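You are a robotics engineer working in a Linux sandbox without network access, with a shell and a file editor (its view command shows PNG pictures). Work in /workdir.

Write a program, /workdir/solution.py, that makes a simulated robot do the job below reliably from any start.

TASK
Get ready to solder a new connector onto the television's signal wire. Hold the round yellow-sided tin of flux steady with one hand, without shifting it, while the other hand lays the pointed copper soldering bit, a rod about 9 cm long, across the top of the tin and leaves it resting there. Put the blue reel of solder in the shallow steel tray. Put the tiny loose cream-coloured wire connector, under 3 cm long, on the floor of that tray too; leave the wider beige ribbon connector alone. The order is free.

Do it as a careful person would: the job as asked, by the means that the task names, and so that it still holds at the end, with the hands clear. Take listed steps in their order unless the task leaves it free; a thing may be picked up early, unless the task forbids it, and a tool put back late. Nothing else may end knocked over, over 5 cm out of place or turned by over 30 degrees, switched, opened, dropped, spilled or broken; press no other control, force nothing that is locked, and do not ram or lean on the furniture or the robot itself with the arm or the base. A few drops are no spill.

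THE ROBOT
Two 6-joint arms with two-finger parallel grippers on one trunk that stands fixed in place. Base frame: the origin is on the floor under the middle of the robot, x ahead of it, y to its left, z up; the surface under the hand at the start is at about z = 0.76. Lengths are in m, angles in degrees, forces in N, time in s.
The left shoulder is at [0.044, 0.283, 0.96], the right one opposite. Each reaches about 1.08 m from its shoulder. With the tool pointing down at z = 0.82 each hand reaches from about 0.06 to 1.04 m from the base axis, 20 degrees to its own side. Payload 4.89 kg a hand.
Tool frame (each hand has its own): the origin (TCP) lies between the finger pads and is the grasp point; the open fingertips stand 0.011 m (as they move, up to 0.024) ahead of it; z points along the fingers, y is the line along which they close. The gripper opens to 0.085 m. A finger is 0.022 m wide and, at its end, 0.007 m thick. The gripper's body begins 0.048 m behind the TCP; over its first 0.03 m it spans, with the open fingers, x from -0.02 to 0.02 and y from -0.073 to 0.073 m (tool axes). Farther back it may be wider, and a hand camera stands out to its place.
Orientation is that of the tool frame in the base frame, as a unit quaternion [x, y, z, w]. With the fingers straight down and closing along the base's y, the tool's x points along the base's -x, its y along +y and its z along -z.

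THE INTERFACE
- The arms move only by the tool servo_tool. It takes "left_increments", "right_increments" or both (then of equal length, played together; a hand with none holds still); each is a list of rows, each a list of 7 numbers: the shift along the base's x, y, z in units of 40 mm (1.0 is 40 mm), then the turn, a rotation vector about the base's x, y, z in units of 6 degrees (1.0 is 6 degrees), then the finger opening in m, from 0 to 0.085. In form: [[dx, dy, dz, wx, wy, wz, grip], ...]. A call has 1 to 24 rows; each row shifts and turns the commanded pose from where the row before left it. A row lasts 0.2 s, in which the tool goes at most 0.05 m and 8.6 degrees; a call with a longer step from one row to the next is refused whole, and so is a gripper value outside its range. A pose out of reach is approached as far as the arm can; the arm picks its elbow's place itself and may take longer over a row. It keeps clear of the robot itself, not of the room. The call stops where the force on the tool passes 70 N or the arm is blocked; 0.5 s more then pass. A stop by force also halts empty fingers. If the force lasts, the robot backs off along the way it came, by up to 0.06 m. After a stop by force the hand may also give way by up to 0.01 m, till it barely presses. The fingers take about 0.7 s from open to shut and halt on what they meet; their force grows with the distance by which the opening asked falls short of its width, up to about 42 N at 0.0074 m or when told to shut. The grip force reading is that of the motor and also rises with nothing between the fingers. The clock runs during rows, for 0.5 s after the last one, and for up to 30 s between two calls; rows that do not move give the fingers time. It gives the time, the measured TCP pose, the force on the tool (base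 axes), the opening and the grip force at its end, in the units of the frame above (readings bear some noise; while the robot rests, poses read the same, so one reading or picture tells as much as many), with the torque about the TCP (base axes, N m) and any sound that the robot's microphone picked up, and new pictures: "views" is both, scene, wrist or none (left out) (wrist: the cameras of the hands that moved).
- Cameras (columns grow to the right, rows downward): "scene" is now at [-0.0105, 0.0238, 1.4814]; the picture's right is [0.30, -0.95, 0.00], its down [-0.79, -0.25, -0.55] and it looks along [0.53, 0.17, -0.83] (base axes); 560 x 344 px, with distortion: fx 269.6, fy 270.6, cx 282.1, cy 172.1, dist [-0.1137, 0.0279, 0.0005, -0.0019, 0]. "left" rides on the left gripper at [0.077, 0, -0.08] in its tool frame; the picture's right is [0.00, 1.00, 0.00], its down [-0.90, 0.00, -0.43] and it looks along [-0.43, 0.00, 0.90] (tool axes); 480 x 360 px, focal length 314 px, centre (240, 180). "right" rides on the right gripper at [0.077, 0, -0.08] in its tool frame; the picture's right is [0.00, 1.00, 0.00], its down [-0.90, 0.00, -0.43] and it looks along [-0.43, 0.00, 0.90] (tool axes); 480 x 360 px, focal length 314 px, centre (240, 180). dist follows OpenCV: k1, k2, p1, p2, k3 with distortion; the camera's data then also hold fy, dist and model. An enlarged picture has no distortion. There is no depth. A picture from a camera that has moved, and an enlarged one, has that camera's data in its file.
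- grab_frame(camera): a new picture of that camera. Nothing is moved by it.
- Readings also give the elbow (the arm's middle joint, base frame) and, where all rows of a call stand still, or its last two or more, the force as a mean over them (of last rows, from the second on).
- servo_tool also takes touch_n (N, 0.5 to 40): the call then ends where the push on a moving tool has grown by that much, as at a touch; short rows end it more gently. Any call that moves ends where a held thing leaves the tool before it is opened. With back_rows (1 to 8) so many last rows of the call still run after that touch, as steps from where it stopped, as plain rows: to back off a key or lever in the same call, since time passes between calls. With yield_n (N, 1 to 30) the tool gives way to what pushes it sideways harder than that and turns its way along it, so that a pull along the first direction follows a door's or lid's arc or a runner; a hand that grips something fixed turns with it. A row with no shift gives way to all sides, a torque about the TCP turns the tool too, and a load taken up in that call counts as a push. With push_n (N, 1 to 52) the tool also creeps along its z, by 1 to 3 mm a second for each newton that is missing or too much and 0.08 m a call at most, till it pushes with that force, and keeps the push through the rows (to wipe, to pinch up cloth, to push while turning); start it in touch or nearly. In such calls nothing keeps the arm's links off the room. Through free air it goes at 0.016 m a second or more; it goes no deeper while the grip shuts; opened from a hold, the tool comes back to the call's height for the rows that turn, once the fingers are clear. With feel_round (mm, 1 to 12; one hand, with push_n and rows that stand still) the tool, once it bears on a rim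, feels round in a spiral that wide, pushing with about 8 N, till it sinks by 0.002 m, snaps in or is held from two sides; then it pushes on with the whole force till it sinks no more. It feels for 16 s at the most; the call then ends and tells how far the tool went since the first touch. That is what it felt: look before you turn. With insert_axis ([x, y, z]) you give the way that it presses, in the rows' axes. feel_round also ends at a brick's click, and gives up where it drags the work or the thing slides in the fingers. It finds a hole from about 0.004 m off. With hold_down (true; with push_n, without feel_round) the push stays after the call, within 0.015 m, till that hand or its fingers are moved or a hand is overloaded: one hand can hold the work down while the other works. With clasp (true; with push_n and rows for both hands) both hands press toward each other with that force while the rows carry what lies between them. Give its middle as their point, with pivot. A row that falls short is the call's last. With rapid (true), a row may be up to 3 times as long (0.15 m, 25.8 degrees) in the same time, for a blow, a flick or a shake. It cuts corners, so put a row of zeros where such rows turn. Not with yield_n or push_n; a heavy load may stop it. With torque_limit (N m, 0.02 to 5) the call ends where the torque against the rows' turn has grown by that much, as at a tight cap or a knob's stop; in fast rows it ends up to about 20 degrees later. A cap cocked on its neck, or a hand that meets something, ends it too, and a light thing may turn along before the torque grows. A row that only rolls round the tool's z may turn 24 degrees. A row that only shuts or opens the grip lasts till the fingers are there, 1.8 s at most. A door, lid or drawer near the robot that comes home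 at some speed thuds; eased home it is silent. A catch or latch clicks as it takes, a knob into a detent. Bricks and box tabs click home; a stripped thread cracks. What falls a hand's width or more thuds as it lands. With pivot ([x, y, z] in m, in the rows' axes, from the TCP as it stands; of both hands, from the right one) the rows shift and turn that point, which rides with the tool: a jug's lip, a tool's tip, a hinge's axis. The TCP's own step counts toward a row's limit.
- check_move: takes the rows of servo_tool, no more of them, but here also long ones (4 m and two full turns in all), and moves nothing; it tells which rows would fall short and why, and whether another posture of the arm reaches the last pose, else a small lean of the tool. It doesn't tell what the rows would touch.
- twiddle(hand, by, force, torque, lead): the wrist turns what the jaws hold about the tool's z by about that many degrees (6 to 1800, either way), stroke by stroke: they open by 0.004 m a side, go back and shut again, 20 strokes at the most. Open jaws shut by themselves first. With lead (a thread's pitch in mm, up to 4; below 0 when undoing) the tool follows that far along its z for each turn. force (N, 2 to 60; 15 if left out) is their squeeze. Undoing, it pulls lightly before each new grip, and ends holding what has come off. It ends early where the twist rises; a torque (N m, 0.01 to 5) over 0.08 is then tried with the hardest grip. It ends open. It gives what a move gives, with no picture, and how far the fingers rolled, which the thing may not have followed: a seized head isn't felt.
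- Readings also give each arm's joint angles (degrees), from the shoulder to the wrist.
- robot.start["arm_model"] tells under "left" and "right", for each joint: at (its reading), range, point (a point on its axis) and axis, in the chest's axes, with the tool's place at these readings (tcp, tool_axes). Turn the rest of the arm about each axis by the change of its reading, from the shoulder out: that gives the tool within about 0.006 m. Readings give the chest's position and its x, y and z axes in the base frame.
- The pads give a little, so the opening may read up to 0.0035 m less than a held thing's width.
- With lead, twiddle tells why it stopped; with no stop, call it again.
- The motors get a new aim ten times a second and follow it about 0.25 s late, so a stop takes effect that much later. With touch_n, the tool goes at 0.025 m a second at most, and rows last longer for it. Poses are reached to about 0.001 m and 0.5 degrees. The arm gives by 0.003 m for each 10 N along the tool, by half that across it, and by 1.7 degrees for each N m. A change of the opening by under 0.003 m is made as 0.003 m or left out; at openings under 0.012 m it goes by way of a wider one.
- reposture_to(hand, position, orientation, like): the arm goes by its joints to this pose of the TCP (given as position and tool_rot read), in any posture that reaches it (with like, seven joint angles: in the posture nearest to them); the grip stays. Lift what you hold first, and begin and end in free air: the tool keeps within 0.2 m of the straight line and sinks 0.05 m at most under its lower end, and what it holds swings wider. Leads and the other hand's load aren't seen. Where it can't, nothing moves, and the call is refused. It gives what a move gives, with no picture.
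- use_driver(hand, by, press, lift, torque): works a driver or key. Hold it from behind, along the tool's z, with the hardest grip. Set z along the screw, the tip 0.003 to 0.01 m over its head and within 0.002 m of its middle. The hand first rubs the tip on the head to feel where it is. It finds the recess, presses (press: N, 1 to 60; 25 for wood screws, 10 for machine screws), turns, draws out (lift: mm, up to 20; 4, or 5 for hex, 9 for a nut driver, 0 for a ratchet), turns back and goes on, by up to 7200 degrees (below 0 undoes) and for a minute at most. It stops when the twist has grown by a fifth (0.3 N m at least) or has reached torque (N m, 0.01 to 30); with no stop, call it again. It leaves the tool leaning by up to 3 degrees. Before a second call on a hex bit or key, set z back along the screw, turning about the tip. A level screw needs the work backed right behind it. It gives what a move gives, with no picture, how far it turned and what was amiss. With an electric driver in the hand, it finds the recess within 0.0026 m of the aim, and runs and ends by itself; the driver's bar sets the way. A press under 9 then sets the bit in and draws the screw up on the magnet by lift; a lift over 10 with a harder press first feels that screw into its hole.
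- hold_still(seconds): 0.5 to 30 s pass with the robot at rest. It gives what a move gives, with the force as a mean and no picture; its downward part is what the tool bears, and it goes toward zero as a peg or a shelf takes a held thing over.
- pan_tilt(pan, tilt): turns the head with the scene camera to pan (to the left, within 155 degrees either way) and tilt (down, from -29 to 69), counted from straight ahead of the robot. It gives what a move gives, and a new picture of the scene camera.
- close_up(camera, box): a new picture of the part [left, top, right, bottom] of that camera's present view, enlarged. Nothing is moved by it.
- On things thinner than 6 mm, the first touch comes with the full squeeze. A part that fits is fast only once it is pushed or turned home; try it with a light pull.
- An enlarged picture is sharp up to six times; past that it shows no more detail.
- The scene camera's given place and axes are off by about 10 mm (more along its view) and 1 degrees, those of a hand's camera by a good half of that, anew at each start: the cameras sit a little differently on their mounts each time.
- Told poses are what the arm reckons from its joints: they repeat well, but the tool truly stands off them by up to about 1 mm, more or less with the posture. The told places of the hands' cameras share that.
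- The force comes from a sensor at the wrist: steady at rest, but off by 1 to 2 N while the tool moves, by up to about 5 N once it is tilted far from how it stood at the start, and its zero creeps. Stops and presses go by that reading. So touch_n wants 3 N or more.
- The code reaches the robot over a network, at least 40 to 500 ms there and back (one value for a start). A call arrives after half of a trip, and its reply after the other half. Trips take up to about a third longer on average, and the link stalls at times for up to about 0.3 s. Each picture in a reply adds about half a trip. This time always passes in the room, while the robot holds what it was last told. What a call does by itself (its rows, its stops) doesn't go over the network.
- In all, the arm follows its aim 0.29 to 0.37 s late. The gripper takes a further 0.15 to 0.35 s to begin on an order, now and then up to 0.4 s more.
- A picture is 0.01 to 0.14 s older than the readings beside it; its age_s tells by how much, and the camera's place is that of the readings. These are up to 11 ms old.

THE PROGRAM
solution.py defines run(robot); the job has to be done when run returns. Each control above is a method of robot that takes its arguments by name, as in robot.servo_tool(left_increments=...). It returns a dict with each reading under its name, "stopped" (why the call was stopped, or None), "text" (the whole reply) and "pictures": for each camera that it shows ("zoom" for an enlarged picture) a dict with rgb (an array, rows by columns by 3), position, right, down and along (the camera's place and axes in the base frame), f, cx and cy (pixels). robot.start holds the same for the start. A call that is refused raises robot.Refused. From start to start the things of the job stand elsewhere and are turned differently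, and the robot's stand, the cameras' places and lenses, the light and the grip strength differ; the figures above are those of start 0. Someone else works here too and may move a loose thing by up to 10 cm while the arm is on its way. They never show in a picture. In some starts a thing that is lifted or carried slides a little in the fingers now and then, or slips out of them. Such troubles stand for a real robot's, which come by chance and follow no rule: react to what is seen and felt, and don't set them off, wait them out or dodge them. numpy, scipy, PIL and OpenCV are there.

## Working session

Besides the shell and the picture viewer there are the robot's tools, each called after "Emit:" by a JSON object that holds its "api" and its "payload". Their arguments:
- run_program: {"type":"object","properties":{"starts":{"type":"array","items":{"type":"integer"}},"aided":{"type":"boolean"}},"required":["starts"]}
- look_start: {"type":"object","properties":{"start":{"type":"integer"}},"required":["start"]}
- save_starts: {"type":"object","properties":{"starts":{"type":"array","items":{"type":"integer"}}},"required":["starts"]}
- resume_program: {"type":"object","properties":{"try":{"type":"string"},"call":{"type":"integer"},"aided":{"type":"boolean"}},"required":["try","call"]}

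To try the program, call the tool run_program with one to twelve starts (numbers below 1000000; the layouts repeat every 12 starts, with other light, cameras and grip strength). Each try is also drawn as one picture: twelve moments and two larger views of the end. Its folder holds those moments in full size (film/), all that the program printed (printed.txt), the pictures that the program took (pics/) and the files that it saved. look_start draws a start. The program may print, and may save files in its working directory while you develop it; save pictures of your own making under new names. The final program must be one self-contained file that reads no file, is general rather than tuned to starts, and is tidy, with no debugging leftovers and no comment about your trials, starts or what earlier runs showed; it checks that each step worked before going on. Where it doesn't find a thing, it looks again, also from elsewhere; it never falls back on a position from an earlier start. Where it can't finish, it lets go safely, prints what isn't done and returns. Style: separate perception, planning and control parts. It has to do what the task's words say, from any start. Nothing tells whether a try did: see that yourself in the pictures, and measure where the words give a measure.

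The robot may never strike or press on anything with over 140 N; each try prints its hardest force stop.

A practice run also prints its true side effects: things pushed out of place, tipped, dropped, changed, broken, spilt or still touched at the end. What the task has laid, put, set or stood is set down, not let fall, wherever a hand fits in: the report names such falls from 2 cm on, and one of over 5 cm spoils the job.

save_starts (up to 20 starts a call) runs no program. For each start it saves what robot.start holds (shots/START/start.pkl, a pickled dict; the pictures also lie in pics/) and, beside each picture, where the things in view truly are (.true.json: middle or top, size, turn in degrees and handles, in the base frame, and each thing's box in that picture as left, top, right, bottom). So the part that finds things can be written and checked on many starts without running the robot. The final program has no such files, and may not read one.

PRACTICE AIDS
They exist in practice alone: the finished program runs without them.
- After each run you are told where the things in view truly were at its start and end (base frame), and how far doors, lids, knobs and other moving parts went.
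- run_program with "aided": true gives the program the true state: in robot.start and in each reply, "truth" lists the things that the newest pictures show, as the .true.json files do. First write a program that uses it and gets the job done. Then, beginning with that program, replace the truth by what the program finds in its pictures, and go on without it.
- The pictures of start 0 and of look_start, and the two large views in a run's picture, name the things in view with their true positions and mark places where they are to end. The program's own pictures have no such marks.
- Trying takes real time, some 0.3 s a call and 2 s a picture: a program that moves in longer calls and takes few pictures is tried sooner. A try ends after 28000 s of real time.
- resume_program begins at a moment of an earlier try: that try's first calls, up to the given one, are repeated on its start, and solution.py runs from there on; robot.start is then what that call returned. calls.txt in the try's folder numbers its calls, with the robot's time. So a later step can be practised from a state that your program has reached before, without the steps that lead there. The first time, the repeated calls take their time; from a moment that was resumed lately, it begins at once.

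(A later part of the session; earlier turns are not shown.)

View /workdir/runs/035_start86/film.png

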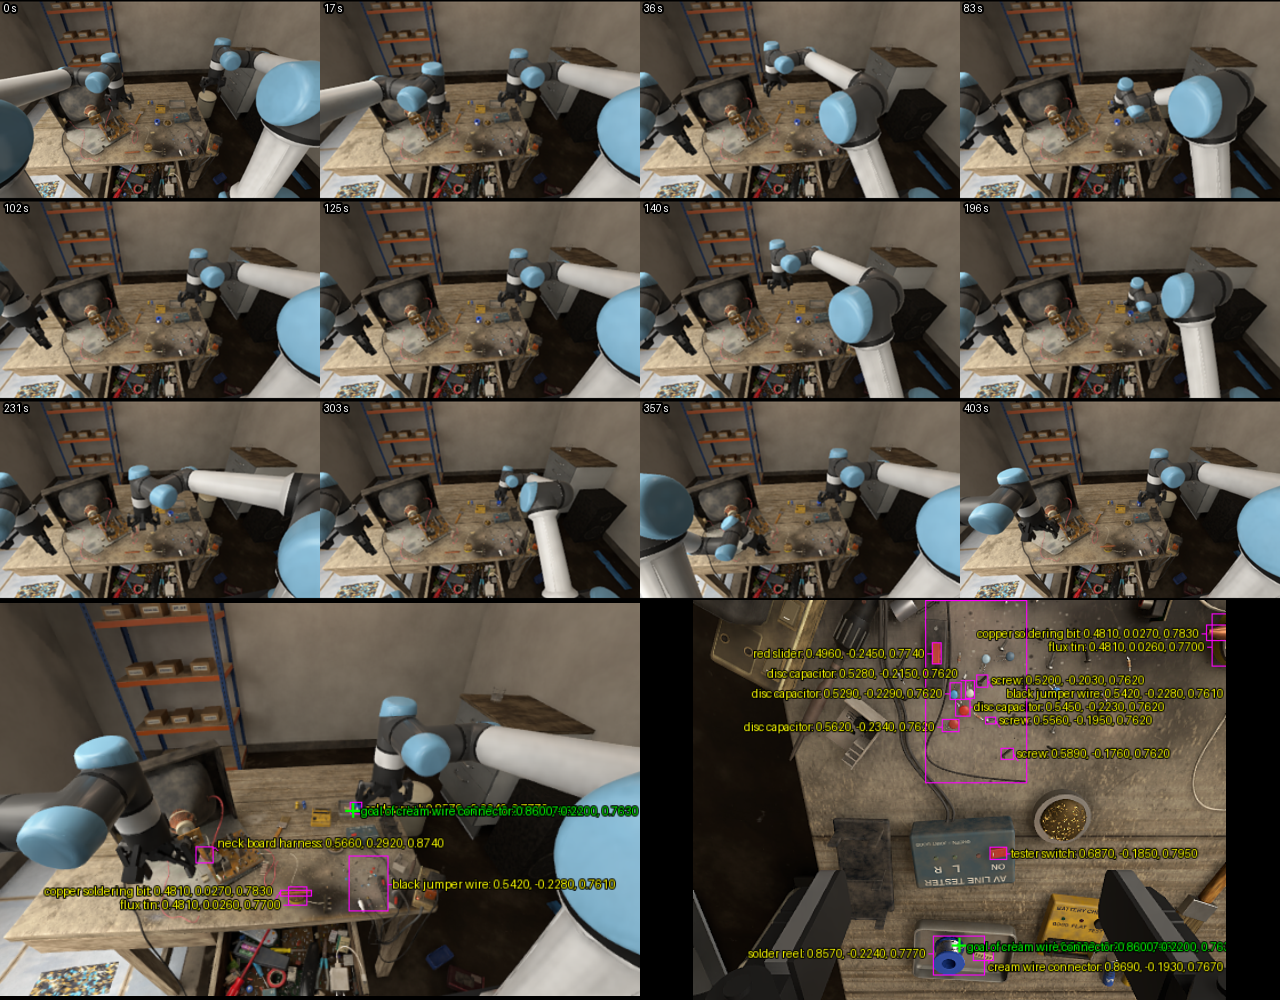

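```bash
cd /workdir && cat runs/035_start86/calls.txt | cut -c1-200 | head -150; ls runs/035_start86/pics | head -100
```

```text
1 2.1 s servo_tool
2 4.6 s servo_tool
3 6.0 s servo_tool
4 6.4 s grab_frame
5 8.7 s servo_tool
6 9.1 s grab_frame
7 11.5 s servo_tool
8 11.9 s grab_frame
9 14.2 s servo_tool
10 14.5 s grab_frame
11 16.9 s servo_tool
12 17.2 s grab_frame
13 19.0 s servo_tool
14 19.4 s grab_frame
15 24.1 s servo_tool
16 26.1 s servo_tool
17 26.4 s grab_frame
18 28.6 s servo_tool
19 28.9 s grab_frame
20 30.6 s servo_tool
21 31.0 s grab_frame
22 33.9 s servo_tool
23 34.2 s grab_frame
24 36.3 s servo_tool
25 36.6 s grab_frame
26 38.8 s servo_tool
27 39.2 s grab_frame
28 41.4 s servo_tool
29 41.7 s grab_frame
30 44.4 s servo_tool
31 44.7 s grab_frame
32 46.7 s servo_tool
33 47.0 s grab_frame
34 49.4 s servo_tool
35 49.7 s grab_frame
36 83.0 s servo_tool
37 83.4 s close_up
38 85.0 s servo_tool
39 85.3 s close_up
40 86.7 s servo_tool
41 89.8 s servo_tool
42 91.6 s servo_tool
43 93.5 s servo_tool
44 95.3 s servo_tool
45 97.0 s servo_tool
46 98.8 s servo_tool
47 99.9 s servo_tool
48 102.5 s servo_tool
49 104.9 s servo_tool
50 106.3 s servo_tool
51 106.6 s grab_frame
52 109.0 s servo_tool
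53 109.4 s grab_frame
54 111.9 s servo_tool
55 112.3 s grab_frame
56 114.6 s servo_tool
57 115.0 s grab_frame
58 117.4 s servo_tool
59 117.9 s grab_frame
60 119.6 s servo_tool
61 120.0 s grab_frame
62 124.7 s servo_tool
63 126.7 s servo_tool
64 127.0 s grab_frame
65 129.1 s servo_tool
66 129.5 s grab_frame
67 131.3 s servo_tool
68 131.7 s grab_frame
69 134.7 s servo_tool
70 135.1 s grab_frame
71 137.1 s servo_tool
72 137.5 s grab_frame
73 139.6 s servo_tool
74 140.0 s grab_frame
75 142.5 s servo_tool
76 142.8 s grab_frame
77 145.4 s servo_tool
78 145.8 s grab_frame
79 147.7 s servo_tool
80 148.1 s grab_frame
81 150.4 s servo_tool
82 150.7 s grab_frame
83 183.7 s servo_tool
84 184.1 s close_up
85 185.6 s servo_tool
86 186.0 s close_up
87 187.3 s servo_tool
88 190.4 s servo_tool
89 193.0 s servo_tool
90 195.9 s servo_tool
91 197.6 s servo_tool
92 199.4 s servo_tool
93 201.2 s servo_tool
94 202.3 s servo_tool
95 204.8 s servo_tool
96 207.2 s servo_tool
97 208.4 s servo_tool
98 208.8 s grab_frame
99 211.2 s servo_tool
100 211.6 s grab_frame
101 213.9 s servo_tool
102 214.2 s grab_frame
103 216.5 s servo_tool
104 216.9 s grab_frame
105 219.2 s servo_tool
106 219.6 s grab_frame
107 221.3 s servo_tool
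108 221.6 s grab_frame
109 226.4 s servo_tool
110 228.6 s servo_tool
111 228.9 s grab_frame
112 231.0 s servo_tool
113 231.4 s grab_frame
114 233.3 s servo_tool
115 233.8 s grab_frame
116 236.8 s servo_tool
117 237.1 s grab_frame
118 239.1 s servo_tool
119 239.4 s grab_frame
120 241.6 s servo_tool
121 241.9 s grab_frame
122 244.1 s servo_tool
123 244.6 s grab_frame
124 247.2 s servo_tool
125 247.6 s grab_frame
126 249.6 s servo_tool
127 249.9 s grab_frame
128 252.3 s servo_tool
129 252.6 s grab_frame
130 286.9 s servo_tool
131 287.3 s close_up
132 288.8 s servo_tool
133 289.1 s close_up
134 290.5 s servo_tool
135 293.7 s servo_tool
136 295.6 s servo_tool
137 299.3 s servo_tool
138 299.7 s close_up
139 302.9 s servo_tool
140 304.5 s servo_tool
141 306.2 s servo_tool
142 307.6 s servo_tool
143 309.6 s servo_tool
144 310.0 s close_up
145 310.6 s close_up
146 316.2 s servo_tool
147 316.6 s close_up
148 318.2 s servo_tool
149 318.6 s close_up
150 320.0 s servo_tool
000_left.json
000_left.png
000_right.json
000_right.png
000_scene.json
000_scene.png
005_left.json
005_left.png
007_left.json
007_left.png
010_left.json
010_left.png
012_left.json
012_left.png
015_left.json
015_left.png
017_left.json
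017_left.png
021_right.json
021_right.png
023_right.json
023_right.png
026_right.json
026_right.png
028_right.json
028_right.png
031_right.json
031_right.png
033_right.json
033_right.png
036_right.json
036_right.png
038_right.json
038_right.png
041_right.json
041_right.png
043_right.json
043_right.png
046_zoom.json
046_zoom.png
048_zoom.json
048_zoom.png
063_left.json
063_left.png
066_left.json
066_left.png
068_left.json
068_left.png
070_left.json
070_left.png
073_left.json
073_left.png
075_left.json
075_left.png
079_right.json
079_right.png
081_right.json
081_right.png
084_right.json
084_right.png
086_right.json
086_right.png
088_right.json
088_right.png
091_right.json
091_right.png
093_right.json
093_right.png
095_right.json
095_right.png
098_right.json
098_right.png
100_right.json
100_right.png
103_zoom.json
103_zoom.png
105_zoom.json
105_zoom.png
119_left.json
119_left.png
121_left.json
121_left.png
123_left.json
123_left.png
125_left.json
125_left.png
128_left.json
128_left.png
130_left.json
130_left.png
133_right.json
133_right.png
136_right.json
136_right.png
138_right.json
138_right.png
140_right.json
140_right.png
142_right.json
142_right.png
```

```bash
cd /workdir && ls runs/035_start86/pics/*zoom.png | xargs -n1 basename | tr '\n' ' '; echo; python3 dev/pics.py 035_start86 46,48,103,105 4 && ls -la view/m.png; cat dev/pics.py
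```

```text
046_zoom.png 048_zoom.png 103_zoom.png 105_zoom.png 156_zoom.png 158_zoom.png 163_zoom.png 170_zoom.png 171_zoom.png 173_zoom.png 175_zoom.png 181_zoom.png 188_zoom.png 189_zoom.png 192_zoom.png 194_zoom.png 201_zoom.png 203_zoom.png 218_zoom.png 219_zoom.png 
-rw-r--r-- 1 agent agent 479325 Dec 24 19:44 view/m.png
import sys,glob
from PIL import Image, ImageDraw
run=sys.argv[1]; ns=sys.argv[2].split(','); cols=int(sys.argv[3]) if len(sys.argv)>3 else 4
w,h=1440//cols,1080//cols
m=Image.new('RGB',(1440,h*((len(ns)+cols-1)//cols)))
for i,n in enumerate(ns):
    f=glob.glob('/workdir/runs/%s/pics/%03d_*.png'%(run,int(n)))[0]
    im=Image.open(f).convert('RGB').resize((w,h)); ImageDraw.Draw(im).text((4,4),n,fill=(255,255,0)); m.paste(im,((i%cols)*w,(i//cols)*h))
m.save('/workdir/view/m.png')
```

```bash
cd /workdir && python3 dev/pics.py 035_start86 46,48,103,105,156,158,163,170,171,173,175,181,188,189,192,194,201,203,218,219 4
```

```text
(no output)
```

View /workdir/view/m.png

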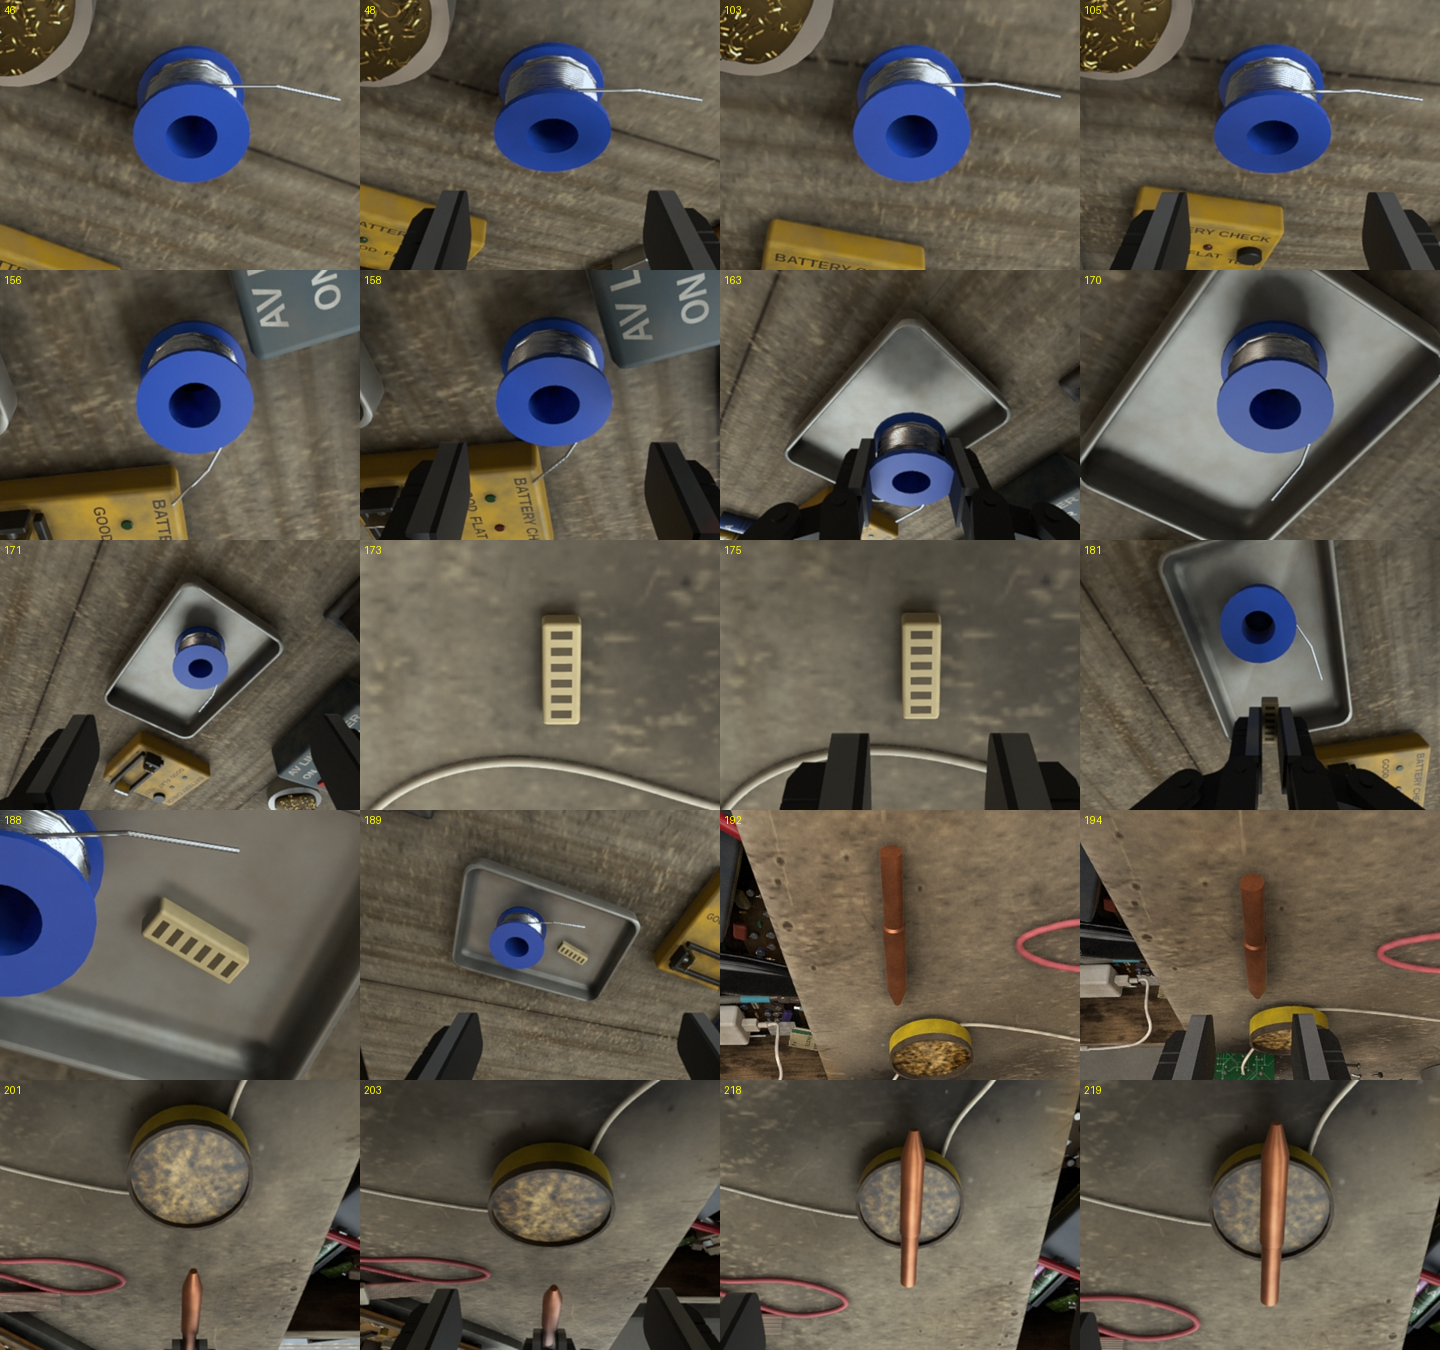

